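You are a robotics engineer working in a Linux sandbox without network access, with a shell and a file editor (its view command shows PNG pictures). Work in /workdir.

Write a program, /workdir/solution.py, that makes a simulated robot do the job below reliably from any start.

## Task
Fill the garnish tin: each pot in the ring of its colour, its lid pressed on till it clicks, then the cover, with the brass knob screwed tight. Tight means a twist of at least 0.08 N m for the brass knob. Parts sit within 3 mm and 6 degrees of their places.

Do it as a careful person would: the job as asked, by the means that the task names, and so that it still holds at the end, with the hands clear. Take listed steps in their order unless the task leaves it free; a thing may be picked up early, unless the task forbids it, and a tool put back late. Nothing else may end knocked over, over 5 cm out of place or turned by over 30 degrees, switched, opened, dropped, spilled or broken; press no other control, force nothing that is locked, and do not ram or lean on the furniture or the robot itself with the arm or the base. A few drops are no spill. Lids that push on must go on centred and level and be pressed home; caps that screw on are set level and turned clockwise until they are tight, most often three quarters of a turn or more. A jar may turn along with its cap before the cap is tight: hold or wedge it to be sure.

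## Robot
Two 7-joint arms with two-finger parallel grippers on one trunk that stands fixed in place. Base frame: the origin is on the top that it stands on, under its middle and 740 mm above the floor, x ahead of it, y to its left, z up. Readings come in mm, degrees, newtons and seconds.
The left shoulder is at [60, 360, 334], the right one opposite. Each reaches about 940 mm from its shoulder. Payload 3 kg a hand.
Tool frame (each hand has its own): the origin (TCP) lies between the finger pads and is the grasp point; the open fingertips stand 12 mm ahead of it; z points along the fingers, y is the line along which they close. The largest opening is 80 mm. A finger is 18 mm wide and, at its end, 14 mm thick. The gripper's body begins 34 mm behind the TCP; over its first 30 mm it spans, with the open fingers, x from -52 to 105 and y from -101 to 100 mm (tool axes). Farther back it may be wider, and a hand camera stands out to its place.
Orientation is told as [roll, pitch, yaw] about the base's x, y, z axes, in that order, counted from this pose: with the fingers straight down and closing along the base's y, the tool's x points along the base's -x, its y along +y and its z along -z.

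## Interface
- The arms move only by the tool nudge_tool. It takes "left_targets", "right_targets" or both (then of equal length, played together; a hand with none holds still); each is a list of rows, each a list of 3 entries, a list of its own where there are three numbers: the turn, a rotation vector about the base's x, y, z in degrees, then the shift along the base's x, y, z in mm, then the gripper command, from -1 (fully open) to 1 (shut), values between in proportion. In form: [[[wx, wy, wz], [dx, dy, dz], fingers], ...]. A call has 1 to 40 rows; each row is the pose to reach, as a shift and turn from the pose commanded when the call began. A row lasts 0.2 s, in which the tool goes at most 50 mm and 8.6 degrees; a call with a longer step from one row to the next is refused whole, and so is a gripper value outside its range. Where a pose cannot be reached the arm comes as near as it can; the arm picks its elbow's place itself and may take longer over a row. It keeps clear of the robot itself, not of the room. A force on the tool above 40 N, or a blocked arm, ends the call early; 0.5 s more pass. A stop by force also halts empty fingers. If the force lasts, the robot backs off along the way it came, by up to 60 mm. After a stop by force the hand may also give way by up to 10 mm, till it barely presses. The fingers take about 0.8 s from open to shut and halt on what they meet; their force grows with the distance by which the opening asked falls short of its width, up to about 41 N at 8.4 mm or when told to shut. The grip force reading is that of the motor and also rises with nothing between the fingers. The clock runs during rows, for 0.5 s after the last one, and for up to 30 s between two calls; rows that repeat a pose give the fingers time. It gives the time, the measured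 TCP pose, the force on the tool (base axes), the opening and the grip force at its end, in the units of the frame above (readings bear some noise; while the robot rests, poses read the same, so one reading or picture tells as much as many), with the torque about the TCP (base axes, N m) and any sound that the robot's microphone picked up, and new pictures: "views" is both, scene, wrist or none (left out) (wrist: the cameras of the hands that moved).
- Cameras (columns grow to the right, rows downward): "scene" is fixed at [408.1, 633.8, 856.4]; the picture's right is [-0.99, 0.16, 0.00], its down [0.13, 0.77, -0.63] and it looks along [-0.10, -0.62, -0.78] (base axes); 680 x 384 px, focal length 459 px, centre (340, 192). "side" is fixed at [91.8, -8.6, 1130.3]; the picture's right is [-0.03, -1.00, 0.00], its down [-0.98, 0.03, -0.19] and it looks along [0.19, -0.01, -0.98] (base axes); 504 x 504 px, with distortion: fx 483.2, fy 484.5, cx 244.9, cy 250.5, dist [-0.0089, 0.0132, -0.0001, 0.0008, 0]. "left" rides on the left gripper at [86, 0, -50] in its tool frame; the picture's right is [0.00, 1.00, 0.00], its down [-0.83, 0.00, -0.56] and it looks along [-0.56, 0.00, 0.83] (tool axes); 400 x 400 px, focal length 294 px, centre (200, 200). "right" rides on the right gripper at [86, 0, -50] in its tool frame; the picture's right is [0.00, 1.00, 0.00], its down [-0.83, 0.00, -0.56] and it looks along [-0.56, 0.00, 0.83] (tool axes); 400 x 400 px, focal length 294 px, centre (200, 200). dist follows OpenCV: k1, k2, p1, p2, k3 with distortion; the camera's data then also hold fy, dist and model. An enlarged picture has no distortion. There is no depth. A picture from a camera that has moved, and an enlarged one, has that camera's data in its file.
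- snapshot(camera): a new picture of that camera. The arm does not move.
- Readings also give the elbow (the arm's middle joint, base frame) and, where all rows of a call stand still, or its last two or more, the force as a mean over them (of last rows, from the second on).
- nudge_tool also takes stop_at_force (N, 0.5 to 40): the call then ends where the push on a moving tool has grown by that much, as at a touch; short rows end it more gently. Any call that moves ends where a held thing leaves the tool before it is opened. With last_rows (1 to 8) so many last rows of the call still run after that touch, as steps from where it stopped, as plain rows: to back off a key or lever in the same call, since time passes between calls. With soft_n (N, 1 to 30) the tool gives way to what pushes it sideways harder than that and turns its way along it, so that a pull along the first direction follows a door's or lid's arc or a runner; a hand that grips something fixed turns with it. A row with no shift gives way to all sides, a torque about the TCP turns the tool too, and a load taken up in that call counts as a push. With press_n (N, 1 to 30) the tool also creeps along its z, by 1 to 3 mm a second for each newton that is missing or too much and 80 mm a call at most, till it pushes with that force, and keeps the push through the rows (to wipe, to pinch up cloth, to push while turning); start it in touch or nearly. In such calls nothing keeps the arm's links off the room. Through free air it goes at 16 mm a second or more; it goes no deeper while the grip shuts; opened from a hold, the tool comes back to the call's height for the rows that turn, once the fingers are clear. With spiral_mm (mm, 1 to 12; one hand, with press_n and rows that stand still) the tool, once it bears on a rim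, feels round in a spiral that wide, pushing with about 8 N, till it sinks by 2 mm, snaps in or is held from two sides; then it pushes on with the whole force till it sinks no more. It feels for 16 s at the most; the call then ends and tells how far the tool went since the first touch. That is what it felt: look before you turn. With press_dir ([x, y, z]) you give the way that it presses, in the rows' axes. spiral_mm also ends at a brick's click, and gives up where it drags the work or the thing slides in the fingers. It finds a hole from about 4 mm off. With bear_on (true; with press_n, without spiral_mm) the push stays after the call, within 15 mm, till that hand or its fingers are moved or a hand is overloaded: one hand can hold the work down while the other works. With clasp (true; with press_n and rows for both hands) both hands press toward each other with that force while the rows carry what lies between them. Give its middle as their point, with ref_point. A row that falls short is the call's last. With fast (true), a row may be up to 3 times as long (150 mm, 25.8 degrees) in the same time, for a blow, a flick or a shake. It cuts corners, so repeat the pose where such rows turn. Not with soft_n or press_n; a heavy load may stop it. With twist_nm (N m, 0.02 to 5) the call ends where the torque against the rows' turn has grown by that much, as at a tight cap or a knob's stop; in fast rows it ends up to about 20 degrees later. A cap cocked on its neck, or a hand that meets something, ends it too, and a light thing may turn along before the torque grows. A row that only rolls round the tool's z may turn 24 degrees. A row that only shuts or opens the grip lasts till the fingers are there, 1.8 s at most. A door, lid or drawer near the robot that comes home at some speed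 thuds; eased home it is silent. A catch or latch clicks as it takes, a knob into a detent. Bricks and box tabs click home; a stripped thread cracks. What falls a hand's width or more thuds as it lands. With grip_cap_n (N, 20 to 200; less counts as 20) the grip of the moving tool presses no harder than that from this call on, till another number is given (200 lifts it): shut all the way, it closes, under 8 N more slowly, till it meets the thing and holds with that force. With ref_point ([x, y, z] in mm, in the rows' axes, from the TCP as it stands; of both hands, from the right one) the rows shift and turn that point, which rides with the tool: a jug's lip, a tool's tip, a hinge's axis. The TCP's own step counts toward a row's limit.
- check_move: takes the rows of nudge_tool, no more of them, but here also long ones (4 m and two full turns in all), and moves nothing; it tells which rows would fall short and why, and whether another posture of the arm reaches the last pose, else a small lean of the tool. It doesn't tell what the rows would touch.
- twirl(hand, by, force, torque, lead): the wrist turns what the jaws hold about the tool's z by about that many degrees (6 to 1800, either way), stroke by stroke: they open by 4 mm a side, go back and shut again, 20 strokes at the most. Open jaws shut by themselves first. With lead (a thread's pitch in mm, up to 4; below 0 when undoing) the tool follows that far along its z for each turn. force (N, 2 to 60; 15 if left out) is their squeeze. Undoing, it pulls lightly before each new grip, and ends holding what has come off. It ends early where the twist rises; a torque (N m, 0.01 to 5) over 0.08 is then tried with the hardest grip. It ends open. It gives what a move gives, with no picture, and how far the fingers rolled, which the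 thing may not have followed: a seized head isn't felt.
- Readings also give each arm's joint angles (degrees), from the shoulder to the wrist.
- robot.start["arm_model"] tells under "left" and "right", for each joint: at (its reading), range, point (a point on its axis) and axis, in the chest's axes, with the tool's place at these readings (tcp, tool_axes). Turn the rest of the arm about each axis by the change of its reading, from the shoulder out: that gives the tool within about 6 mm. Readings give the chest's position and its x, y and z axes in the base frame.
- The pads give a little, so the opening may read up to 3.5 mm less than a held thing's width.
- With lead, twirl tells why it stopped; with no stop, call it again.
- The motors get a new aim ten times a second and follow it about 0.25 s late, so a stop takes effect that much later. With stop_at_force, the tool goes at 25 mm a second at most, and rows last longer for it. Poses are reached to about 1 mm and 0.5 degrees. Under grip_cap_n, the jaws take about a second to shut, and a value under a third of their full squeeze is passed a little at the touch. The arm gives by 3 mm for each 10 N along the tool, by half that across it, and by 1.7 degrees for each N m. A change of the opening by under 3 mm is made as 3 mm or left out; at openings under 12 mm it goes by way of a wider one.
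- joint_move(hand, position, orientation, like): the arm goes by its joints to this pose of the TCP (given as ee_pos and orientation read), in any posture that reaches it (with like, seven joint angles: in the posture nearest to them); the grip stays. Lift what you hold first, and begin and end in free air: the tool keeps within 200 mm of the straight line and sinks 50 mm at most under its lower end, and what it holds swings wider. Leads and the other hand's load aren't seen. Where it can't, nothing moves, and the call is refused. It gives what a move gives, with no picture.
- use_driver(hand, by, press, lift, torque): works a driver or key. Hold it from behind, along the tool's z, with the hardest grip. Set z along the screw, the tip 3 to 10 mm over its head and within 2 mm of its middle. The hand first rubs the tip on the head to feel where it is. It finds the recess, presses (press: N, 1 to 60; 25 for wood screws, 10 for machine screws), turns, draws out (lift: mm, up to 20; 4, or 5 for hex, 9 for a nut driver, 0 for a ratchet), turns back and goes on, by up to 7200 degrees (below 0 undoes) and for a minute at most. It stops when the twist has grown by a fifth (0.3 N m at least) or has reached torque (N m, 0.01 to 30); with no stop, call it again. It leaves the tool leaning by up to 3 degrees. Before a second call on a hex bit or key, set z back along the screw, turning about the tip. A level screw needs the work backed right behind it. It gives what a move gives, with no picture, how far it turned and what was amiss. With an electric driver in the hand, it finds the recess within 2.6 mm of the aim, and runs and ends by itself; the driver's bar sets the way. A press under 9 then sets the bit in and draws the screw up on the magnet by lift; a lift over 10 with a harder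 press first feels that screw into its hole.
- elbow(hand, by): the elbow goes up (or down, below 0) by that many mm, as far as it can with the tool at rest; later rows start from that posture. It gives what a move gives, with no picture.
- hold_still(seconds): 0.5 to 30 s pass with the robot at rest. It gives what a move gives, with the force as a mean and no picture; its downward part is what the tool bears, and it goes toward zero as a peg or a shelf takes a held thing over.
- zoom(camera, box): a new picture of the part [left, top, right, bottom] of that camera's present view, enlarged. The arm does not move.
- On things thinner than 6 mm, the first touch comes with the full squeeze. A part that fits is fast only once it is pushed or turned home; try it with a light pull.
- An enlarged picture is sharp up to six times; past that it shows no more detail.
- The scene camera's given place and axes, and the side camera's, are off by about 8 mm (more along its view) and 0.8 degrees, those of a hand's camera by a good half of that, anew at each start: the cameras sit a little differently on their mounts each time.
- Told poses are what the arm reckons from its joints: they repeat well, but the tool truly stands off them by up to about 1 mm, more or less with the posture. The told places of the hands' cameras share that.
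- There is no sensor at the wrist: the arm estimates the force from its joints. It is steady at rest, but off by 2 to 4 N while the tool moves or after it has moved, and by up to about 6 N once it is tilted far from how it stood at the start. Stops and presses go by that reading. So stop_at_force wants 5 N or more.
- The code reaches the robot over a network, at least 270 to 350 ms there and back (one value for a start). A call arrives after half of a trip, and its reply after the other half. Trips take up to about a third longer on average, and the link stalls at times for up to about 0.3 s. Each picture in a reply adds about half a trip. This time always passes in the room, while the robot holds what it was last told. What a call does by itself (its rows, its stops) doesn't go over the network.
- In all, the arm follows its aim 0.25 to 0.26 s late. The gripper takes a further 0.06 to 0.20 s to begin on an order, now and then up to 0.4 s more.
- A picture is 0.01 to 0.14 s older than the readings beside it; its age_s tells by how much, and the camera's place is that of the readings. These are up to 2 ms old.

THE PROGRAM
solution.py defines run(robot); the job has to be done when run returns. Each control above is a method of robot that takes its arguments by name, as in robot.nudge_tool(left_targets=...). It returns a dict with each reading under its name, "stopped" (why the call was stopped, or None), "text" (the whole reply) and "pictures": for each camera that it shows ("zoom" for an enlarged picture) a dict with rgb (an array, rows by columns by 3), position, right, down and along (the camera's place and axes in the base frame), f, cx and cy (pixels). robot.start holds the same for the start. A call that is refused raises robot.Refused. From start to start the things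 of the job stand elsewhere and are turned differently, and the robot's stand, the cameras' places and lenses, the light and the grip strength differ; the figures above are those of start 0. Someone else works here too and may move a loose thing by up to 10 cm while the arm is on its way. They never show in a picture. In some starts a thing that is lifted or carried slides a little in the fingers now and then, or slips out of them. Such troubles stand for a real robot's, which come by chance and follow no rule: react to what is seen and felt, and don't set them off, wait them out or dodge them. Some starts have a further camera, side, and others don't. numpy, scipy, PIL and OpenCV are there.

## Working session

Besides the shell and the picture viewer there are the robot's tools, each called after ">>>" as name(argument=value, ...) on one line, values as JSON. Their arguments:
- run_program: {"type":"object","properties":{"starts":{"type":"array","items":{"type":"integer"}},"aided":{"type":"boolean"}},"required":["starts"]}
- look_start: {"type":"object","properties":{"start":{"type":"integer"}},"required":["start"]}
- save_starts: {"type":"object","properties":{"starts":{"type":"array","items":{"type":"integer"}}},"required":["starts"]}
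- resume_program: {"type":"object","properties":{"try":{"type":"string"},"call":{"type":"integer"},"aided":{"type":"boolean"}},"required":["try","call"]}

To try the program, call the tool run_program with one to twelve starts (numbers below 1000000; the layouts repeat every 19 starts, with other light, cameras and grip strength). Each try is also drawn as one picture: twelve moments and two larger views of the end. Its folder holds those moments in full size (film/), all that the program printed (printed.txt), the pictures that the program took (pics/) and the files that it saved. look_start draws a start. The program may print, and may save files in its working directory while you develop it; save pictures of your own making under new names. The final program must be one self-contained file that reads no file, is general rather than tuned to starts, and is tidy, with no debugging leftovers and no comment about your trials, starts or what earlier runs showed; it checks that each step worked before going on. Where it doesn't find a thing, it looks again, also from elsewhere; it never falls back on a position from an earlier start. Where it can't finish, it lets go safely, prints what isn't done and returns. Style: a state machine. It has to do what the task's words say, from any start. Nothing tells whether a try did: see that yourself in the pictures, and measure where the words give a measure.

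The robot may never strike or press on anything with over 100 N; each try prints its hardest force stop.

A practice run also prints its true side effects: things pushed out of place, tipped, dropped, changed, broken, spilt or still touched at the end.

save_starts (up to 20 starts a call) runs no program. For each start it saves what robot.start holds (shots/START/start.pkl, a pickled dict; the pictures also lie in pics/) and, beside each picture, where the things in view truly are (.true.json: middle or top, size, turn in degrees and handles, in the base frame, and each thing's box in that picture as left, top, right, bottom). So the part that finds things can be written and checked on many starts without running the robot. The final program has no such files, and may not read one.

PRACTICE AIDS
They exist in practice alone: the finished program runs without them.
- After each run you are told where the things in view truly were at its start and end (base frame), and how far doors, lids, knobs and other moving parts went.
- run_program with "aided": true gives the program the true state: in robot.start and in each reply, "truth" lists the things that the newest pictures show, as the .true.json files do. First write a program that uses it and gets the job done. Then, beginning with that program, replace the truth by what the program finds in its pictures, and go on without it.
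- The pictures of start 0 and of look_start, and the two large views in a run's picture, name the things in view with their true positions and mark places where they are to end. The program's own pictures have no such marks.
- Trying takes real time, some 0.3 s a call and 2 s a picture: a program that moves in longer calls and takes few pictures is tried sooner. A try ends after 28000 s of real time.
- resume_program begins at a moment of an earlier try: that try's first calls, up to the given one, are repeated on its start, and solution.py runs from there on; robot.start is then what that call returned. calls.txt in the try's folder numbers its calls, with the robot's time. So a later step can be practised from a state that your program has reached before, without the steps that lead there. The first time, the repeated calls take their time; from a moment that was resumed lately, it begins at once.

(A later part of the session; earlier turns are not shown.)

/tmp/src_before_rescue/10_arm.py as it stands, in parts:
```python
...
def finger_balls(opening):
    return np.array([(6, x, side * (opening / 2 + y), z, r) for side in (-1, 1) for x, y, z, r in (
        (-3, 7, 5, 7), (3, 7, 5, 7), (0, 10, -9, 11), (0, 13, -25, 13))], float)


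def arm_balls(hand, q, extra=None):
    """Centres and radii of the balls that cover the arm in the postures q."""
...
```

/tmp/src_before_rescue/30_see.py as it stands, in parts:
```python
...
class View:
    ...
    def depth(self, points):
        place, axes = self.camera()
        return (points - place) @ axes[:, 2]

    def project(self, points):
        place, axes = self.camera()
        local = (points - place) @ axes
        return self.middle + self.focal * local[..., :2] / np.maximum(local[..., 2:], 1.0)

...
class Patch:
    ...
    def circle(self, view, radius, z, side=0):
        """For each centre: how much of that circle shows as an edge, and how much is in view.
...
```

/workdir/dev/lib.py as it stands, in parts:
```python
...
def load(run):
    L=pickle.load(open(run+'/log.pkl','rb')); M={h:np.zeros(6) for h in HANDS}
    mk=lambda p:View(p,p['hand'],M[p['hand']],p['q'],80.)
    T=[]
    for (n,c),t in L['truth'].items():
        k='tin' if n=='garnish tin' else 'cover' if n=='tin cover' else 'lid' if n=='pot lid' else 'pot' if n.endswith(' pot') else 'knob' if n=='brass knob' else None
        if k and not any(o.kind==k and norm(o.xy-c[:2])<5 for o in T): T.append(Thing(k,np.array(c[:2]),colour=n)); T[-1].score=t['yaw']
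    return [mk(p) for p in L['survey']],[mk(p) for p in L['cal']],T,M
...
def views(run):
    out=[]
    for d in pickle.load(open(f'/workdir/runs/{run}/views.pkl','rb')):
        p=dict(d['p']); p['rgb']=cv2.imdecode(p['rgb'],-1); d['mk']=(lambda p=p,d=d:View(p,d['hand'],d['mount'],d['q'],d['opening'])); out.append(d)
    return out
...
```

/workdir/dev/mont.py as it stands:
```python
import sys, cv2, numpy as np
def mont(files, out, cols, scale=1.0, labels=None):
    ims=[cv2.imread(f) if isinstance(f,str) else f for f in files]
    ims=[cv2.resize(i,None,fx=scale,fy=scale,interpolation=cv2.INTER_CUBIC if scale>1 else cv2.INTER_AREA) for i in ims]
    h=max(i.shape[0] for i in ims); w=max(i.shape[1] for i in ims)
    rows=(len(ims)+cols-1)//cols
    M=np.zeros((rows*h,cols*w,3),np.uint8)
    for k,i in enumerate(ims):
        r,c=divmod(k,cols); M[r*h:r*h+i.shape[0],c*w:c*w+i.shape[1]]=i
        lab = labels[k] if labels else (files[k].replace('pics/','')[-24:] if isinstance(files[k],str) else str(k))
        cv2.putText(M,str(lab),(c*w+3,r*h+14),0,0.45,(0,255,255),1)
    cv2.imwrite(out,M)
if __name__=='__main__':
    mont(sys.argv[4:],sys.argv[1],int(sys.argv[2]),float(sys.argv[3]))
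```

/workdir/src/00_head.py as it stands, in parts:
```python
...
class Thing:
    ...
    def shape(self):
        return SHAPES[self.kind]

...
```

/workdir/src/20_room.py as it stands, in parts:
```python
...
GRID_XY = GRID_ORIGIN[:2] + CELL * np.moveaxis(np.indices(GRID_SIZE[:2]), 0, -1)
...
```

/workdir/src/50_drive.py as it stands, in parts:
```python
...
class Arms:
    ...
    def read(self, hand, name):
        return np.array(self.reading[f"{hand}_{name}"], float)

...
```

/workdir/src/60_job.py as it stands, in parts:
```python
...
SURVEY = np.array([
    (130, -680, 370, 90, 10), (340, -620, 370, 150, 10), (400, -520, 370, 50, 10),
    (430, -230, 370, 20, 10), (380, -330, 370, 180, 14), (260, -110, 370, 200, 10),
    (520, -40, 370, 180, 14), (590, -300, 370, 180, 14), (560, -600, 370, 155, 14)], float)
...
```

View /workdir/view/a.png

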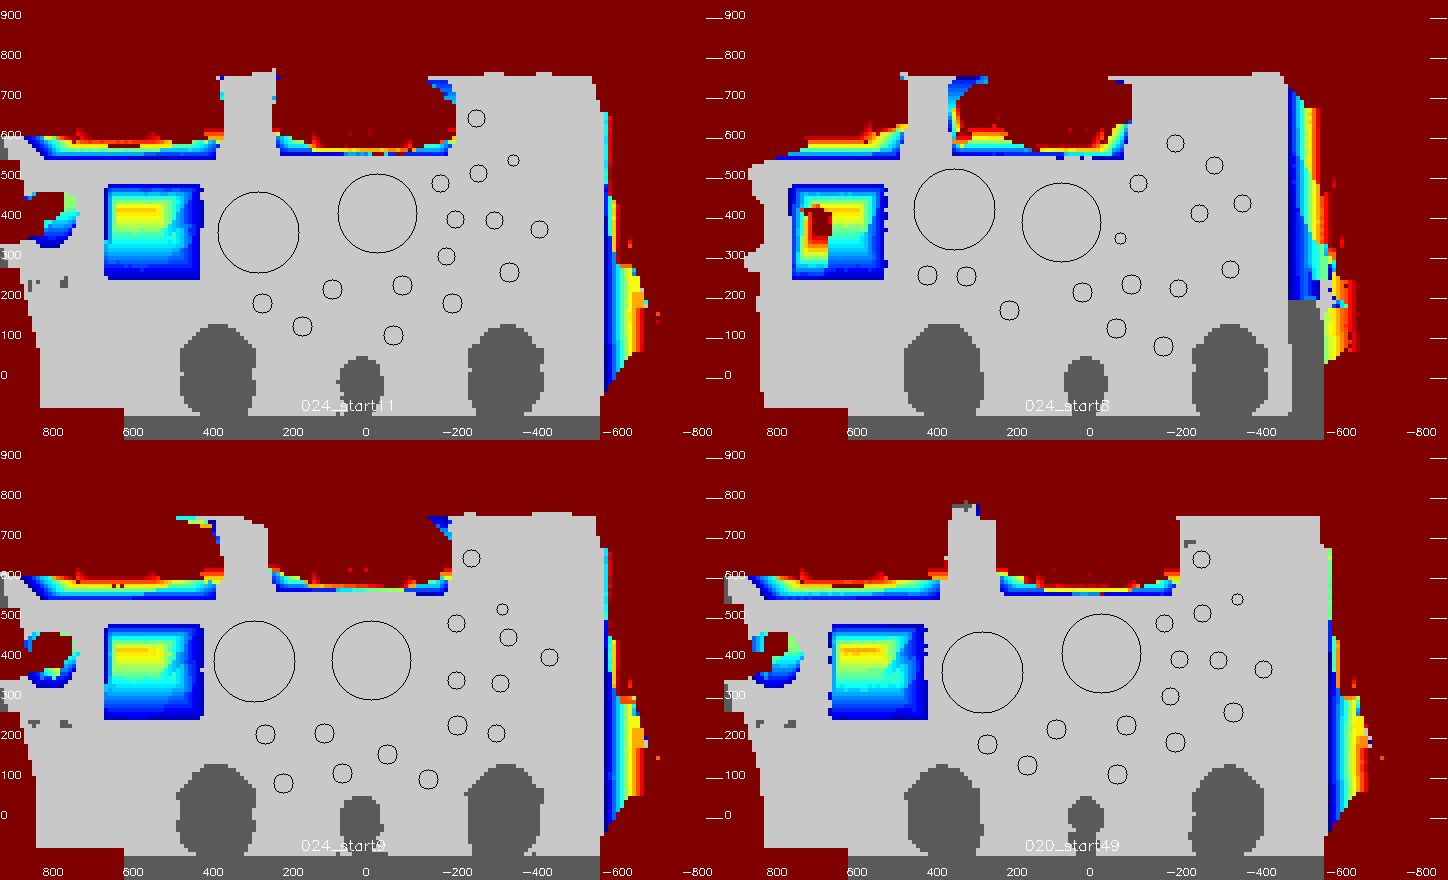

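View /workdir/runs/024_start11/film.png

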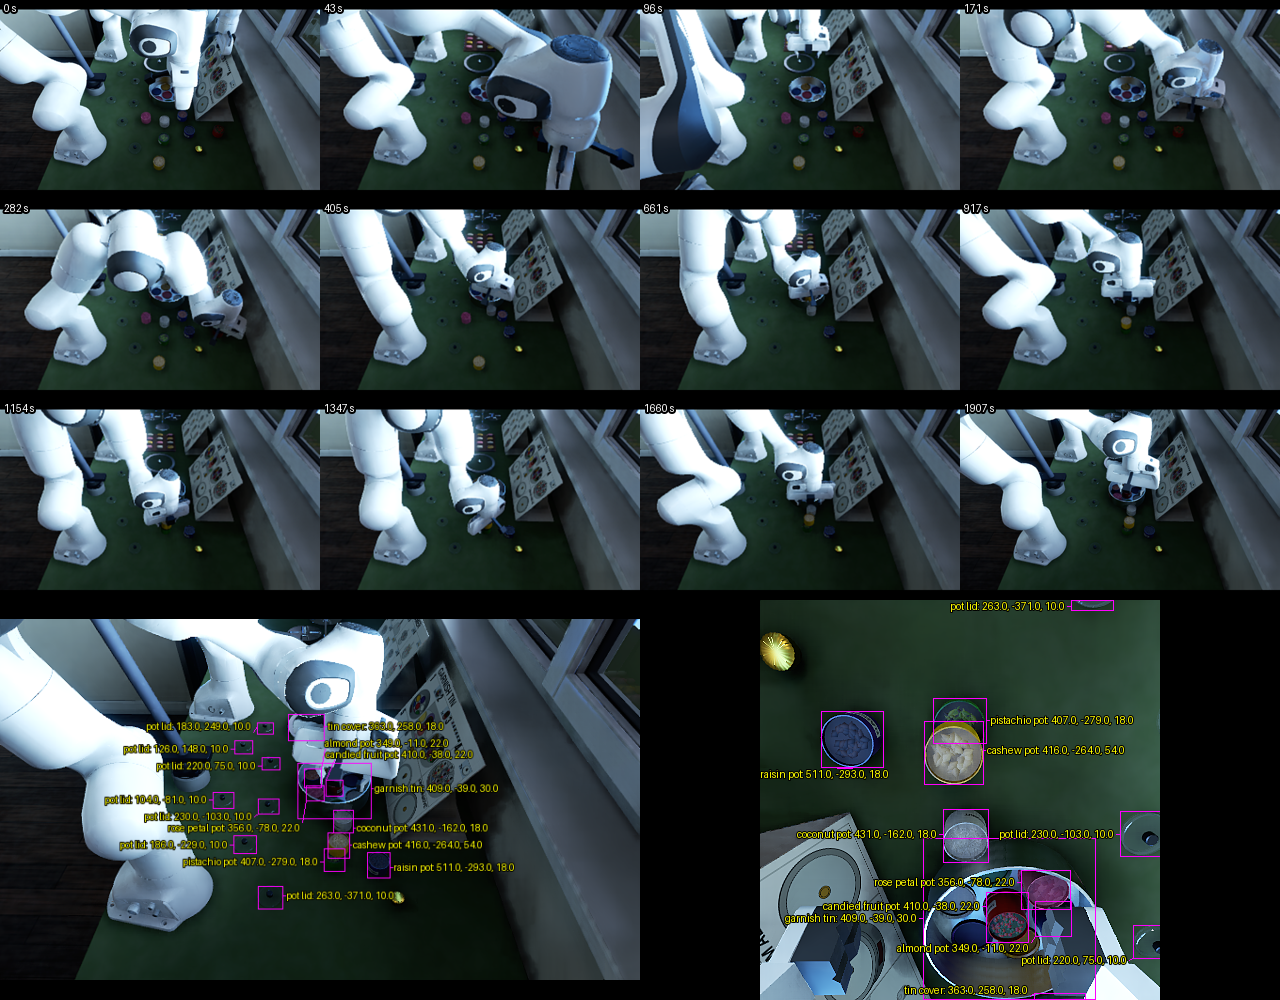

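```bash
cd /workdir; export OMP_NUM_THREADS=1; cat > /tmp/a.py <<'E'
exec(open('/workdir/dev/lib.py').read())
for q in ([-19,14,24,122,-2,40,-66],[9,32,0,108,-26,79,-24]):
    c,r=arm_balls('right',np.array(q,float),finger_balls(60.)); i=np.argsort(-(c[:,0]+r))[:6]
    print([(int(k),c[k].round().tolist(),r[k],round(c[k,0]+r[k])) for k in i])
V=views('024_start11'); ims=[]
for i,d in enumerate(V[:40]):
    v=d['mk'](); p=v.project(np.array([740.,-300,230])); 
    if v.depth(np.array([740.,-300,230]))>50 and (p>0).all() and (p<400).all(): print(i,d['pose'].round(),p)
E
python3 /tmp/a.py; ls start0/pics; cat start0/pics/000_scene.json | head -40; python3 -c "
import pickle;s=pickle.load(open('/workdir/shots/11/start.pkl','rb'));print(s.keys());print({k:{a:b for a,b in v.items() if a!='rgb'} for k,v in s['pictures'].items()})"
```

```text
[(36, [718.0, -336.0, 274.0], np.float64(24.0), 742), (32, [709.0, -337.0, 302.0], np.float64(32.0), 741), (28, [691.0, -335.0, 338.0], np.float64(30.0), 721), (37, [692.0, -328.0, 272.0], np.float64(24.0), 716), (46, [684.0, -321.0, 241.0], np.float64(13.0), 697), (33, [661.0, -321.0, 299.0], np.float64(32.0), 693)]
[(24, [683.0, -239.0, 286.0], np.float64(48.0), 731), (25, [659.0, -264.0, 250.0], np.float64(47.0), 706), (28, [669.0, -341.0, 200.0], np.float64(30.0), 699), (32, [662.0, -370.0, 173.0], np.float64(32.0), 694), (23, [634.0, -265.0, 288.0], np.float64(48.0), 682), (36, [654.0, -390.0, 153.0], np.float64(24.0), 678)]
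000_left.json
000_left.png
000_right.json
000_right.png
000_scene.json
000_scene.png
000_side.json
000_side.png
{"position": [408.1, 633.8, 856.4], "right": [-0.9866, 0.1632, 0.0], "down": [0.1272, 0.7693, -0.6261], "along": [-0.1022, -0.6178, -0.7797], "f": 458.6, "cx": 340.0, "cy": 192.0, "age_s": 0.126}dict_keys(['stopped', 'text', 'clock', 'left_ee_pos', 'left_orientation', 'left_ft_force', 'left_moment', 'left_opening', 'left_finger_force', 'left_joint angles', 'left_elbow', 'right_ee_pos', 'right_orientation', 'right_ft_force', 'right_moment', 'right_opening', 'right_finger_force', 'right_joint angles', 'right_elbow', 'chest position', 'chest axes', 'pictures', 'arm_model'])
{'scene': {'position': array([ 372.9, -770.2,  765.1]), 'right': array([0.9996, 0.0287, 0.    ]), 'down': array([ 0.0209, -0.7284, -0.6849]), 'along': array([-0.0196,  0.6846, -0.7287]), 'f': 401.8, 'cx': 340.0, 'cy': 192.0, 'age_s': 0.104}, 'right': {'position': array([ 348.1, -351.9,  382.9]), 'right': array([-0.0017,  1.    , -0.0021]), 'down': array([0.8266, 0.0026, 0.5628]), 'along': array([ 5.628e-01, -7.000e-04, -8.266e-01]), 'f': 294.0, 'cx': 200.0, 'cy': 200.0, 'age_s': 0.119}, 'left': {'position': array([583.5,  47.8, 296.3]), 'right': array([-0.0011,  1.    , -0.002 ]), 'down': array([0.8251, 0.0021, 0.5649]), 'along': array([ 0.5649, -0.0011, -0.8251]), 'f': 294.0, 'cx': 200.0, 'cy': 200.0, 'age_s': 0.122}, 'side': {'position': array([ -708. , -1878.4,   791.6]), 'right': array([ 0.8752, -0.4838,  0.    ]), 'down': array([-0.146 , -0.264 , -0.9534]), 'along': array([ 0.4613,  0.8344, -0.3017]), 'f': 680.5, 'cx': 244.9, 'cy': 250.5, 'fy': 682.3, 'dist': array([-0.0089,  0.0132, -0.0001,  0.0008,  0.    ]), 'model': 'radial', 'age_s': 0.131}}
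```

```bash
cd /workdir; export OMP_NUM_THREADS=1; cat > /tmp/a.py <<'E'
exec(open('/workdir/dev/lib.py').read())
ims=[]
for st,cam in ((11,'scene'),(0,'scene'),(11,'left'),(0,'right')):
    s=pickle.load(open(f'/workdir/shots/{st}/start.pkl','rb')); p=s['pictures'][cam]; im=(255*(p['rgb'][...,::-1]/255.)**.6).astype(np.uint8).copy()
    A=np.stack([p['right'],p['down'],p['along']],1)
    def pr(P): l=(P-p['position'])@A; return (np.array([p['cx'],p['cy']])+p['f']*l[:,:2]/l[:,2:])[l[:,2]>20]
    for (x,z),col in (((760,0),(0,255,0)),((720,260),(0,0,255)),((720,220),(255,0,0)),((760,220),(0,255,255))):
        for u in pr(np.c_[np.full(60,x),np.linspace(-900,900,60),np.full(60,z)]): cv2.circle(im,tuple(u.round().clip(-9e3,9e3).astype(int).tolist()),1,col,-1)
    c=np.zeros((400,680,3),np.uint8); c[:im.shape[0],:im.shape[1]]=im; ims.append(c)
cv2.imwrite('/workdir/view/a.png',np.vstack([np.hstack(ims[:2]),np.hstack(ims[2:])]))
for f in sorted(glob.glob('/workdir/runs/0[12][0-9]_start*/world*.pkl')):
    if int(re.findall(r'world(\d+)',f)[0])>80: continue
    try: tin,F,rings,H,b=pickle.load(open(f,'rb'))
    except Exception: continue
    far=np.where(b,GRID_XY[...,0],-999).max(0); print(f.split('/')[-2][4:],np.percentile(far[far>700],[50,90]).round(),(far>700).sum(),end=' | ')
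E
python3 /tmp/a.py
```

```text
start0 [770. 780.] 101 | start4 [770. 780.] 93 | start0 [770. 780.] 101 | start0 [770. 780.] 106 | start0 [780. 780.] 99 | start1 [770. 780.] 99 | start1 [770. 780.] 93 | start3 [770. 780.] 92 | start3 [770. 780.] 93 | start3 [780. 780.] 89 | start3 [780. 780.] 77 | start3 [770. 780.] 93 | start3 [770. 780.] 88 | start3 [770. 780.] 88 | start3 [770. 780.] 92 | start5 [770. 870.] 94 | start5 [770. 860.] 96 | start5 [770. 842.] 89 | start5 [770. 810.] 72 | start5 [770. 870.] 86 | start5 [770. 870.] 73 | start5 [770. 850.] 93 | start5 [770. 850.] 90 | start5 [770. 850.] 112 | start5 [770. 870.] 82 | start5 [770. 870.] 99 | start5 [770. 800.] 93 | start39 [770. 800.] 79 | start41 [770. 785.] 96 | start42 [770. 802.] 79 | start43 [780. 850.] 99 | start44 [770. 828.] 72 | start46 [770. 820.] 73 | start47 [770. 810.] 90 | start48 [780. 790.] 101 | start42 [770. 810.] 78 | start46 [770. 820.] 74 | start47 [770. 810.] 90 | start48 [770. 800.] 99 | start40 [770. 800.] 82 | start49 [770. 810.] 76 | start50 [770. 800.] 76 | start51 [770. 781.] 90 | start52 [770. 820.] 89 | start53 [770. 790.] 82 | start54 [770. 820.] 84 | start55 [770. 810.] 95 | start56 [770. 800.] 74 | start57 [770. 810.] 93 | start1 [770. 780.] 98 | start10 [770. 805.] 96 | start3 [770. 780.] 92 | start4 [770. 780.] 95 | start5 [770. 870.] 91 | start6 [780. 820.] 73 | start8 [770. 780.] 85 | start9 [770. 800.] 94 | start58 [770. 790.] 96 | start59 [770. 800.] 102 | start60 [770. 800.] 81 | start76 [770. 780.] 97 | start10 [770. 800.] 96 | start11 [770. 800.] 82 | start12 [770. 780.] 81 | start3 [770. 780.] 90 | start4 [770. 780.] 93 | start5 [770. 870.] 87 | start6 [770. 820.] 75 | start7 [770. 790.] 79 | start8 [770. 780.] 87 | start9 [770. 800.] 94 | 
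```

View /workdir/view/a.png

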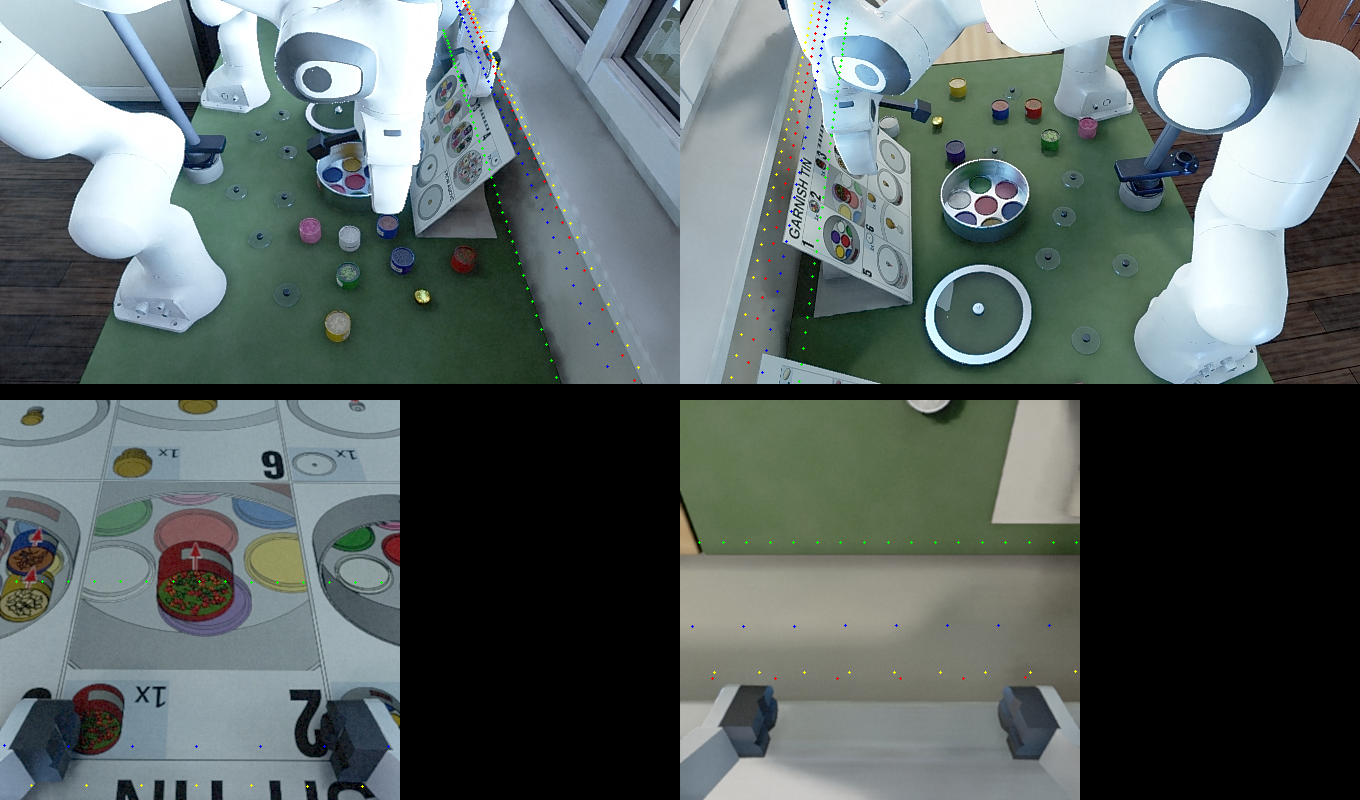

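```bash
cd /workdir; cat > dev/s.sh <<'E'
#!/bin/bash
# compact story of a run from a line on
tail -n +${2:-1} /workdir/runs/$1/log.txt | grep -n -E "TROUBLE|INJECTED DROP [a-z]|seeker|plan |truth new|SURVEY|SEARCH_W" | sed -E 's/ +/ /g; s/the commanded.*//' | cut -c1-165 | head -${3:-60}
E
chmod +x dev/s.sh; n=$(grep -n -m1 "INJECTED DROP p" runs/024_start11/log.txt | cut -d: -f1); echo $n; dev/s.sh 024_start11 $n 62
```

```text
253
1:INJECTED DROP pot white [ 428. -161. 110. 67. -0.] r 124
2: truth new coconut pot [ 431. -162. 18.] -53.0
23: seeker pot 4 views at [ 429. -161.] 140.0 -> foot [ 430.8 -160.7 2. ] axis [ 0.01 -0.03 1. ] lean 2 fit 0.38 3s
32: seeker pot 6 views at [ 431. -161.] 15.0 -> foot [ 431. -161.1 0.6] axis [-0.01 -0.01 1. ] lean 1 fit 0.39 3s
34: plan pink pot left grip [ 304. -212. 30. 285. 0.] hover [ 304. -212.] to [358. -78. 34. 217. 0.] ring 4
72: plan blue pot right grip [ 485. -197. 30. 345. 0.] hover [ 457. -208.] to [351. -14. 34. 337. 0.] ring 3
111: plan yellow pot right grip [ 372. -444. 30. 0. 0.] hover [ 401. -452.] to [403. 27. 34. 96. 0.] ring 2
129:INJECTED DROP pot yellow [397. -92. 110. 72. -0.] r 55
130: truth new cashew pot [410. -99. 58.] 152.0
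149: seeker pot 4 views at [397. -91.] 140.0 -> foot [ 418.3 -103.7 6.6] axis [-0.2 0.12 0.97] lean 13 fit 0.24 3s
161: seeker pot 6 views at [ 415. -102.] 15.0 -> foot [ 417.7 -103.9 6.9] axis [-0.18 0.12 0.98] lean 13 fit 0.27 10s
163: plan yellow pot right grip [ 414. -102. 34. 462. 0.] hover [ 414. -102.] to [ 400. -270. 31. 450. 0.] aside ring 2
177: truth new garnish tin [409. -39. 30.] -84.0
178: truth new pistachio pot [ 416. -104. 22.] -133.0
179: truth new cashew pot [414. -98. 58.] 151.0
180: truth new rose petal pot [356. -78. 22.] 126.0
203: seeker pot 4 views at [ 401. -270.] 140.0 -> foot [ 398.6 -269.4 0.6] axis [0.04 0.08 1. ] lean 5 fit 0.26 6s
211: seeker pot 6 views at [ 399. -268.] 15.0 -> foot [ 399.9 -273.8 2.9] axis [0.02 0.17 0.99] lean 10 fit 0.27 7s
213: plan yellow pot right grip [ 400. -271. 24. 84. 0.] hover [ 400. -271.] to [ 400. -270. 23. 135. -4.] aside ring 2
225:TROUBLE the fingers did not get hold of the pot
240: seeker pot 4 views at [ 400. -271.] 140.0 -> foot [ 398.2 -268.6 0.5] axis [0.06 0.08 1. ] lean 5 fit 0.26 5s
248: seeker pot 6 views at [ 399. -267.] 15.0 -> foot [ 399.8 -273.2 0.9] axis [0.02 0.18 0.98] lean 11 fit 0.27 4s
250: plan yellow pot right grip [ 400. -270. 22. 115. 0.] hover [ 400. -270.] to [ 400. -270. 23. 135. -8.] aside ring 2
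262:TROUBLE the fingers did not get hold of the pot
277: seeker pot 4 views at [ 400. -270.] 140.0 -> foot [ 400.1 -273.6 0.8] axis [0.03 0.19 0.98] lean 11 fit 0.26 3s
285: seeker pot 6 views at [ 401. -270.] 15.0 -> foot [ 400. -273.3 1.2] axis [0.03 0.17 0.98] lean 10 fit 0.27 4s
287: plan yellow pot right grip [ 400. -270. 23. 411. 0.] hover [ 400. -270.] to [ 400. -270. 23. 360. -6.] aside ring 2
299:TROUBLE the fingers did not get hold of the pot
314: seeker pot 4 views at [ 400. -270.] 140.0 -> foot [ 397. -269.3 0.5] axis [0.1 0.1 0.99] lean 8 fit 0.26 6s
322: seeker pot 6 views at [ 399. -267.] 15.0 -> foot [ 398.7 -267.8 0.4] axis [0.06 0.06 1. ] lean 5 fit 0.26 8s
324: plan yellow pot right grip [ 400. -267. 30. 30. 0.] hover [ 400. -267.] to [403. 27. 34. 96. 0.] ring 2
342:TROUBLE the fingers did not get hold of the pot
357: seeker pot 4 views at [ 400. -272.] 140.0 -> foot [ 400.8 -272.2 0.1] axis [0.03 0.15 0.99] lean 9 fit 0.27 3s
365: seeker pot 6 views at [ 401. -269.] 15.0 -> foot [ 399.7 -271.9 0.3] axis [0.06 0.13 0.99] lean 9 fit 0.27 6s
367: plan yellow pot right grip [ 401. -269. 22. 66. 12.] hover [ 401. -269.] to [ 400. -270. 22. 135. 0.] aside ring 2
375: truth new cashew pot [ 403. -266. 54.] 140.0
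380:TROUBLE the fingers did not get hold of the pot
395: seeker pot 4 views at [ 401. -269.] 140.0 -> foot [ 401.2 -272.2 0.4] axis [0.05 0.13 0.99] lean 8 fit 0.29 9s
403: seeker pot 6 views at [ 402. -270.] 15.0 -> foot [ 401.3 -272.4 0.7] axis [0.05 0.13 0.99] lean 8 fit 0.29 9s
405: plan yellow pot right grip [ 402. -270. 22. 279. 0.] hover [ 431. -262.] to [ 400. -270. 23. 315. 4.] aside ring 2
412:TROUBLE the right hand did not arrive (stopped in row 3 (right hand): the force on the tool passed its limit at 92 N (the readings are from after the stop); 
414:SURVEY [831s]
460: plan yellow pot right grip [ 403. -266. 30. 315. 0.] hover [ 403. -266.] to [403. 27. 34. 456. 0.] ring 2
474:TROUBLE the pot does not stand where it was
489: seeker pot 4 views at [ 402. -267.] 140.0 -> foot [ 401.3 -271.7 0.5] axis [0.05 0.11 0.99] lean 7 fit 0.30 4s
497: seeker pot 6 views at [ 402. -270.] 15.0 -> foot [ 401.1 -272.1 0.4] axis [0.05 0.12 0.99] lean 7 fit 0.31 4s
499: plan yellow pot right grip [ 402. -270. 22. 290. 0.] hover [ 402. -270.] to [ 400. -270. 23. 315. 4.] aside ring 2
508: truth new cashew pot [ 406. -265. 54.] 140.0
512:TROUBLE the fingers did not get hold of the pot
527: seeker pot 4 views at [ 402. -270.] 140.0 -> foot [ 404.3 -269. 0.4] axis [0.04 0.1 0.99] lean 6 fit 0.25 6s
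535: seeker pot 6 views at [ 405. -267.] 15.0 -> foot [ 403.7 -268.5 1. ] axis [0.04 0.07 1. ] lean 5 fit 0.26 8s
537: plan yellow pot right grip [ 404. -267. 30. 330. 0.] hover [ 404. -267.] to [403. 27. 34. 456. 0.] ring 2
543:TROUBLE the pot does not stand where it was
558: seeker pot 4 views at [ 404. -267.] 140.0 -> foot [ 404.5 -268.5 0.4] axis [0.03 0.08 1. ] lean 5 fit 0.27 3s
566: seeker pot 6 views at [ 405. -267.] 15.0 -> foot [ 404.4 -268.7 1.4] axis [0.03 0.08 1. ] lean 5 fit 0.27 3s
568: plan yellow pot right grip [ 405. -267. 30. 330. 0.] hover [ 405. -267.] to [403. 27. 34. 456. 0.] ring 2
574:TROUBLE the pot does not stand where it was
589: seeker pot 4 views at [ 405. -267.] 140.0 -> foot [ 401.3 -272.1 1.2] axis [0.1 0.16 0.98] lean 11 fit 0.26 9s
597: seeker pot 6 views at [ 403. -269.] 15.0 -> foot [ 404. -269.3 0.4] axis [0.04 0.1 0.99] lean 6 fit 0.27 4s
599: plan yellow pot right grip [ 405. -268. 30. 180. 0.] hover [ 405. -268.] to [403. 27. 34. 96. 0.] ring 2
605:TROUBLE the pot does not stand where it was
620: seeker pot 4 views at [ 405. -268.] 140.0 -> foot [ 401.2 -272.7 1.5] axis [0.09 0.18 0.98] lean 12 fit 0.26 3s
```

```bash
cd /workdir; for s in 12 5; do n=$(grep -n "INJECTED DROP [a-z]" runs/024_start$s/log.txt | tail -1| cut -d: -f1); echo "== $s $n"; dev/s.sh 024_start$s $n 34; done
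```

```text
== 12 1150
1:INJECTED DROP lid [ 413. 112. 110. -170. -0.] r 78
2: truth new pot lid [407. 110. 50.] -10.0
18: seeker lid 4 views at [413. 112.] 140.0 -> foot [402.4 114.3 40.6] axis [ 0.46 -0.34 0.82] lean 35 fit 0.20 11s
24: seeker lid 6 views at [407. 111.] 15.0 -> foot [402.3 114.2 40.9] axis [ 0.48 -0.35 0.8 ] lean 36 fit 0.21 10s
26: plan lid left grip [415. 105. 61. -6. 12.] hover [415. 105.] to [ 410. -110. 33. -45. -8.] aside ring 6
37: truth new coconut pot [400. 60. 23.] -97.0
38: truth new pot lid [407. 103. 46.] -12.0
40: truth new pot lid [407. 109. 48.] -17.0
43:TROUBLE the fingers did not get hold of the lid
56: seeker lid 4 views at [407. 111.] 140.0 -> foot [402.2 112.5 39.5] axis [ 0.45 -0.37 0.81] lean 36 fit 0.18 9s
62: seeker lid 6 views at [407. 109.] 15.0 -> foot [401.9 113.2 39.6] axis [ 0.44 -0.4 0.8 ] lean 36 fit 0.21 10s
64: plan lid left grip [413. 103. 60. 168. 0.] hover [413. 103.] to [ 410. -110. 33. 135. 20.] aside ring 6
74: truth new almond pot [278. 114. 22.] -5.0
77: truth new pot lid [409. 105. 45.] 2.0
79: truth new rose petal pot [287. 49. 22.] -26.0
81: truth new coconut pot [400. 62. 22.] -96.0
83:TROUBLE the fingers did not get hold of the lid
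96: seeker lid 4 views at [406. 109.] 140.0 -> foot [402.8 113.5 39.8] axis [ 0.42 -0.36 0.83] lean 34 fit 0.19 9s
102: seeker lid 6 views at [407. 110.] 15.0 -> foot [402.8 113.5 39.8] axis [ 0.43 -0.35 0.83] lean 34 fit 0.22 5s
104: plan lid left grip [414. 105. 61. -9. 0.] hover [414. 105.] to [ 410. -110. 33. -45. -16.] aside ring 6
119:TROUBLE the fingers did not get hold of the lid
132: seeker lid 4 views at [407. 110.] 140.0 -> foot [551.6 106.1 24.8] axis [-0.86 0.01 -0.51] lean 121 fit 0.18 5s
144: seeker lid 6 views at [543. 106.] 15.0 -> foot [551.4 89.9 25.5] axis [-0.86 -0.02 -0.52] lean 121 fit 0.21 4s
146:TROUBLE there is no room to grip the fallen lid
154:SURVEY [1668s]
198:SURVEY [1827s]
242:SURVEY [1903s]
286:SURVEY [1964s]
330:SURVEY [2022s]
== 5 722
1:INJECTED DROP lid [ 301. -79. 110. -103. 0.] r 115
2: truth new pot lid [254. -59. 12.] 82.0
20: seeker lid 4 views at [301. -79.] 140.0 -> foot [258. -63. 21.7] axis [-0.39 0.33 -0.86] lean 149 fit 0.27 8s
26: seeker lid 6 views at [254. -60.] 15.0 -> foot [258.2 -63. 21.2] axis [-0.38 0.31 -0.87] lean 150 fit 0.27 8s
28: plan lid left grip [256. -61. 20. 321. -12.] hover [256. -61.] to [240. -50. 29. 225. 36.] aside ring 2
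45: truth new pot lid [265. -17. 10.] 3.0
59: seeker lid 4 views at [240. -50.] 140.0 -> foot [265.5 -18. 21.4] axis [-0.01 0.05 -1. ] lean 177 fit 0.27 4s
65: seeker lid 6 views at [265. -17.] 15.0 -> foot [264.7 -17.4 20.9] axis [ 0.01 0.03 -1. ] lean 178 fit 0.30 8s
67: plan lid right grip [265. -17. 20. 91. 44.] hover [265. -17.] to [ 410. -380. 28. 45. -18.] aside ring 2
87: truth new pot lid [ 430. -362. 10.] -45.0
101: seeker lid 4 views at [ 410. -380.] 140.0 -> foot [ 430.2 -362. 21.7] axis [-0.03 0.03 -1. ] lean 177 fit 0.29 11s
107: seeker lid 6 views at [ 430. -362.] 15.0 -> foot [ 430. -361.4 21.5] axis [-0.04 -0.01 -1. ] lean 178 fit 0.30 6s
109: plan lid right grip [ 430. -361. 20. 154. -24.] hover [ 430. -361.] to [ 410. -380. 27. 90. 40.] aside ring 2
137: seeker lid 4 views at [ 410. -380.] 140.0 -> foot [ 417. -399.2 20.1] axis [-0.29 -0.42 -0.86] lean 149 fit 0.26 10s
143: seeker lid 6 views at [ 414. -403.] 15.0 -> foot [ 416.9 -399.2 21.6] axis [-0.27 -0.42 -0.87] lean 150 fit 0.27 9s
145: plan lid right grip [ 416. -401. 20. 57. -12.] hover [ 416. -401.] to [ 550. -480. 29. 90. 36.] aside ring 2
160: truth new pot lid [ 547. -520. 12.] -57.0
174: seeker lid 4 views at [ 550. -480.] 140.0 -> foot [ 547.7 -514.2 20.5] axis [-0.18 -0.5 -0.85] lean 148 fit 0.27 5s
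180: seeker lid 6 views at [ 546. -519.] 15.0 -> foot [ 547.9 -514.3 21. ] axis [-0.2 -0.49 -0.85] lean 148 fit 0.27 13s
182: plan lid right grip [ 547. -517. 20. 68. 0.] hover [ 547. -517.] to [ 550. -520. 29. 90. 46.] aside ring 2
197: truth new pot lid [ 553. -558. 10.] -21.0
213: seeker lid 4 views at [ 550. -520.] 140.0 -> foot [ 551.9 -559.2 22.4] axis [ 0.1 0.12 -0.99] lean 171 fit 0.27 8s
220: seeker lid 5 views at [ 553. -558.] 15.0 -> foot [ 551.8 -558. 22.3] axis [ 0.05 -0.01 -1. ] lean 177 fit 0.29 18s
222: plan lid right grip [ 552. -558. 21. 22. 34.] hover [ 552. -558.] to [ 550. -540. 28. 45. -26.] aside ring 2
254: seeker lid 4 views at [ 550. -540.] 140.0 -> foot [ 556.5 -528.8 20.9] axis [ 0.36 0.22 -0.91] lean 155 fit 0.31 12s
261: seeker lid 6 views at [ 560. -527.] 15.0 -> foot [ 556.2 -528.5 20.3] axis [ 0.37 0.21 -0.91] lean 155 fit 0.31 11s
263: plan lid right grip [ 558. -527. 19. 29. 34.] hover [ 558. -527.] to [ 560. -530. 29. 135. -18.] aside ring 2
280: truth new pot lid [ 525. -507. 10.] 131.0
295: seeker lid 4 views at [ 560. -531.] 140.0 -> foot [ 524.1 -506.5 23.6] axis [ 0.13 -0.04 -0.99] lean 172 fit 0.28 8s
301: seeker lid 6 views at [ 525. -507.] 15.0 -> foot [ 524.7 -506.2 21.7] axis [ 0.02 -0.04 -1. ] lean 177 fit 0.29 14s
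303: plan lid right grip [ 525. -506. 20. -47. 34.] hover [ 525. -506.] to [ 600. -500. 28. -45. -26.] aside ring 2
332: seeker lid 4 views at [ 600. -500.] 140.0 -> foot [ 616.2 -515.3 22.1] axis [-0.07 0.06 -1. ] lean 175 fit 0.26 7s
340: seeker lid 6 views at [ 615. -515.] 15.0 -> foot [ 616. -514.5 21.2] axis [-0.04 0. -1. ] lean 178 fit 0.28 15s
342: plan lid right grip [ 616. -514. 20. 354. -24.] hover [ 616. -514.] to [ 600. -510. 28. 450. 36.] aside ring 2
```

```bash
cd /workdir; for s in 6 8; do n=$(grep -n "INJECTED DROP [a-z]" runs/024_start$s/log.txt | tail -1| cut -d: -f1); echo "== $s $n"; dev/s.sh 024_start$s $n 36; done
```

```text
== 6 1057
1:INJECTED DROP knob [405. 8. 136. 24. -0.] r 58
18: seeker knob 4 views at [405. 8.] 140.0 -> foot [412.9 1.8 65.3] axis [-0.5 0.27 0.82] lean 35 fit 0.15 11s
24: seeker knob 6 views at [406. 5.] 15.0 -> foot [416.8 8.8 83.3] axis [-0.98 -0.16 -0.09] lean 95 fit 0.12 6s
25: seeker knob 4 views at [405. 8.] 140.0 -> foot [556.8 -49.7 21.4] axis [-0.86 0.05 -0.51] lean 121 fit 0.16 4s
36: seeker knob 6 views at [545. -49.] 15.0 -> foot [579.2 -52.2 14.7] axis [-0.11 -0.99 0.08] lean 85 fit 0.22 14s
38: plan knob right grip [577. -70. 20. 69. -24.] hover [551. -85.] to [ 500. -160. 22. 135. 46.] aside ring 0
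56:TROUBLE the right hand did not arrive (stopped in row 12 (right hand): the held thing left the tool; 
75: seeker knob 4 views at [ 536. -109.] 140.0 -> foot [573.2 -48.6 17.3] axis [-0.11 -0.97 -0.21] lean 102 fit 0.16 10s
86: seeker knob 6 views at [572. -62.] 15.0 -> foot [575.1 -53.3 7. ] axis [-0.53 0.76 0.38] lean 68 fit 0.16 12s
87: seeker knob 4 views at [ 536. -109.] 140.0 -> foot [551.2 -66.4 6.7] axis [-0.4 0.8 0.45] lean 63 fit 0.16 11s
92: seeker knob 4 views at [546. -56.] 15.0 -> foot [551.5 -66.3 7.2] axis [-0.41 0.8 0.45] lean 64 fit 0.16 8s
93: seeker knob 4 views at [ 536. -109.] 140.0 -> foot [548.2 -3. 18.6] axis [-0.94 0.13 -0.32] lean 109 fit 0.15 5s
107: seeker knob 6 views at [536. -1.] 15.0 -> foot [549. -19.4 5.2] axis [0.55 0.13 0.83] lean 34 fit 0.15 6s
108:SURVEY [1281s]
153:SEARCH_WIDELY [1333s]
170: seeker knob 4 views at [ 536. -109.] 140.0 -> foot [546.1 -41.4 15.8] axis [ 0.15 -0.99 -0.07] lean 94 fit 0.15 12s
182: seeker knob 6 views at [548. -54.] 15.0 -> foot [561. -64.2 10. ] axis [-0.49 0.79 0.37] lean 68 fit 0.16 8s
183: seeker knob 4 views at [ 536. -109.] 140.0 -> foot [550. -16.3 3. ] axis [0.56 0.06 0.83] lean 34 fit 0.16 9s
188: seeker knob 4 views at [557. -16.] 15.0 -> foot [549.5 -17.6 4.3] axis [0.56 0.08 0.83] lean 34 fit 0.16 4s
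189: seeker knob 4 views at [ 536. -109.] 140.0 -> foot [561.5 8.3 16.7] axis [-0.99 0.12 -0.1 ] lean 96 fit 0.16 10s
192: seeker knob 4 views at [548. 10.] 15.0 -> foot [561.1 6.4 17.9] axis [-0.99 0.12 -0.11] lean 96 fit 0.17 6s
210: seeker knob 4 views at [436. 64.] 140.0 -> foot [404.5 6.9 64.3] axis [ 0.01 -0. 1. ] lean 1 fit 0.17 4s
217: seeker knob 6 views at [405. 7.] 15.0 -> foot [405. 6.7 64.4] axis [-0.02 0.02 1. ] lean 2 fit 0.19 12s
218: seeker knob 4 views at [436. 64.] 140.0 -> foot [582.9 -58.9 11.9] axis [-0.4 -0.9 0.17] lean 80 fit 0.14 9s
223: seeker knob 4 views at [578. -71.] 15.0 -> foot [583. -58.5 14.9] axis [-0.41 -0.9 0.15] lean 82 fit 0.15 5s
224: seeker knob 4 views at [436. 64.] 140.0 -> foot [559.3 21.1 7.5] axis [ 0.43 -0.5 0.75] lean 41 fit 0.14 6s
227: seeker knob 4 views at [565. 14.] 15.0 -> foot [558.4 20.2 7. ] axis [ 0.45 -0.48 0.75] lean 41 fit 0.14 4s
238: seeker knob 4 views at [ 336. -109.] 140.0 -> foot [401.4 1.2 92.4] axis [ 0.18 0.49 -0.86] lean 149 fit 0.13 10s
248: seeker knob 4 views at [ 436. -282.] 140.0 -> foot [ 564.1 -122.1 28.6] axis [-0.44 -0.44 -0.78] lean 141 fit 0.07 9s
256: seeker knob 3 views at [ 636. -282.] 140.0 -> foot [ 790.8 -293.2 25.4] axis [-0.8 0. -0.6] lean 127 fit 0.18 3s
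261: seeker knob 3 views at [ 780. -293.] 15.0 -> foot [ 791.7 -293. 24.8] axis [-0.8 -0.01 -0.61] lean 127 fit 0.18 4s
262: seeker knob 3 views at [ 636. -282.] 140.0 -> foot [ 792.9 -325. 23.4] axis [-0.79 0.01 -0.61] lean 128 fit 0.18 3s
265: seeker knob 3 views at [ 782. -325.] 15.0 -> foot [ 789.4 -326.3 27.8] axis [-0.8 -0.01 -0.6 ] lean 127 fit 0.18 2s
266: seeker knob 3 views at [ 636. -282.] 140.0 -> foot [ 792.8 -356.6 23.8] axis [-0.79 -0. -0.61] lean 128 fit 0.17 3s
269: seeker knob 3 views at [ 782. -357.] 15.0 -> foot [ 790.8 -354. 26.2] axis [-0.79 0.01 -0.61] lean 128 fit 0.18 6s
270:SURVEY [1586s]
== 8 1431
1:INJECTED DROP knob [364. -23. 135. 60. -0.] r 86
17: seeker knob 4 views at [364. -23.] 140.0 -> foot [359.9 -18.7 64.6] axis [ 0. -0.02 1. ] lean 1 fit 0.15 6s
23: seeker knob 6 views at [360. -19.] 15.0 -> foot [360. -18.7 63.7] axis [ 0.02 -0.06 1. ] lean 3 fit 0.19 5s
24: seeker knob 4 views at [364. -23.] 140.0 -> foot [498.5 -15.9 76.6] axis [-0.81 0.03 -0.59] lean 126 fit 0.14 3s
34: seeker knob 6 views at [488. -16.] 15.0 -> foot [499. -7.3 84.5] axis [-0.77 0.06 -0.64] lean 130 fit 0.15 6s
35: seeker knob 4 views at [364. -23.] 140.0 -> foot [521.3 60.7 29.9] axis [-0.71 0.27 -0.66] lean 131 fit 0.13 7s
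36:SURVEY [1632s]
80:SEARCH_WIDELY [1683s]
90: seeker knob 4 views at [364. -23.] 140.0 -> foot [361.2 -31.6 59.4] axis [-0.1 0.48 0.87] lean 29 fit 0.13 9s
103: seeker knob 3 views at [464. 150.] 140.0 -> foot [571.6 283.6 24.8] axis [-0.92 0.03 -0.39] lean 113 fit 0.23 4s
114: seeker knob 5 views at [559. 284.] 15.0 -> foot [570.9 283.6 25.4] axis [-0.91 0.03 -0.41] lean 114 fit 0.24 6s
116: plan knob right grip [554. 284. 22. 358. -24.] hover [523. 309.] to [190. 120. 21. 360. 46.] aside ring 0
132:TROUBLE the fingers did not get hold of the knob
142:SURVEY [1758s]
185:SEARCH_WIDELY [1806s]
195: seeker knob 2 views at [559. 284.] 140.0 -> foot [557.4 292.9 8.6] axis [ 0.92 -0.27 0.29] lean 73 fit 0.19 2s
207: seeker knob 4 views at [570. 289.] 15.0 -> foot [577.1 283.5 22.8] axis [-0.89 0.18 -0.42] lean 115 fit 0.19 3s
208: seeker knob 2 views at [559. 284.] 140.0 -> foot [575.3 263.1 20.1] axis [-0.95 -0.1 -0.29] lean 107 fit 0.14 2s
224: seeker knob 4 views at [563. 262.] 15.0 -> foot [579.8 284.4 22.4] axis [-0.78 0.26 -0.58] lean 125 fit 0.18 4s
225: seeker knob 2 views at [559. 284.] 140.0 -> foot [573.8 320.8 17.1] axis [-0.04 1. 0.01] lean 89 fit 0.14 2s
236: seeker knob 3 views at [573. 334.] 15.0 -> foot [570.5 312.7 14. ] axis [-1. 0.04 0.06] lean 86 fit 0.14 3s
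253: seeker knob 4 views at [459. 457.] 140.0 -> foot [439.8 541.1 23.4] axis [-0.16 -0.91 -0.39] lean 113 fit 0.15 5s
261: seeker knob 5 views at [438. 529.] 15.0 -> foot [444.7 510.4 6.7] axis [-0.01 0.76 0.65] lean 50 fit 0.17 4s
262: seeker knob 4 views at [459. 457.] 140.0 -> foot [450.1 531.8 26.6] axis [ 0.82 0.05 -0.58] lean 125 fit 0.15 4s
270: seeker knob 5 views at [461. 532.] 15.0 -> foot [450.4 533.8 24.5] axis [ 0.81 -0.11 -0.58] lean 125 fit 0.17 4s
271: seeker knob 4 views at [459. 457.] 140.0 -> foot [494.2 518.7 7.7] axis [-0.95 -0.01 0.31] lean 72 fit 0.17 3s
279: seeker knob 5 views at [482. 519.] 15.0 -> foot [453.7 507. 20.6] axis [ 0.01 0.91 -0.41] lean 114 fit 0.15 3s
291: seeker knob 4 views at [359. 284.] 140.0 -> foot [367. 161.8 5.6] axis [ 0.24 -0.8 0.54] lean 57 fit 0.20 4s
298: seeker knob 6 views at [370. 151.] 15.0 -> foot [369.3 164.2 5.7] axis [ 0.16 -0.89 0.42] lean 65 fit 0.18 4s
299: seeker knob 4 views at [359. 284.] 140.0 -> foot [314.9 125.3 20.8] axis [-0.69 0.59 -0.43] lean 115 fit 0.18 3s
305: seeker knob 6 views at [306. 133.] 15.0 -> foot [304. 149.5 8.8] axis [ 0.56 -0.68 0.48] lean 61 fit 0.17 4s
306: seeker knob 4 views at [359. 284.] 140.0 -> foot [393.5 153.5 28.7] axis [-0.01 0.86 -0.52] lean 121 fit 0.19 3s
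313: seeker knob 6 views at [393. 165.] 15.0 -> foot [395.7 153.8 29.2] axis [ 0.03 0.85 -0.52] lean 121 fit 0.20 4s
315:TROUBLE there is no room to grip the fallen knob
329: seeker knob 4 views at [396. 165.] 140.0 -> foot [526.9 163.2 10. ] axis [0.84 0.01 0.55] lean 57 fit 0.17 3s
343: seeker knob 6 views at [538. 163.] 15.0 -> foot [552.6 153.1 25.7] axis [-0.76 -0.01 -0.65] lean 130 fit 0.18 4s
```

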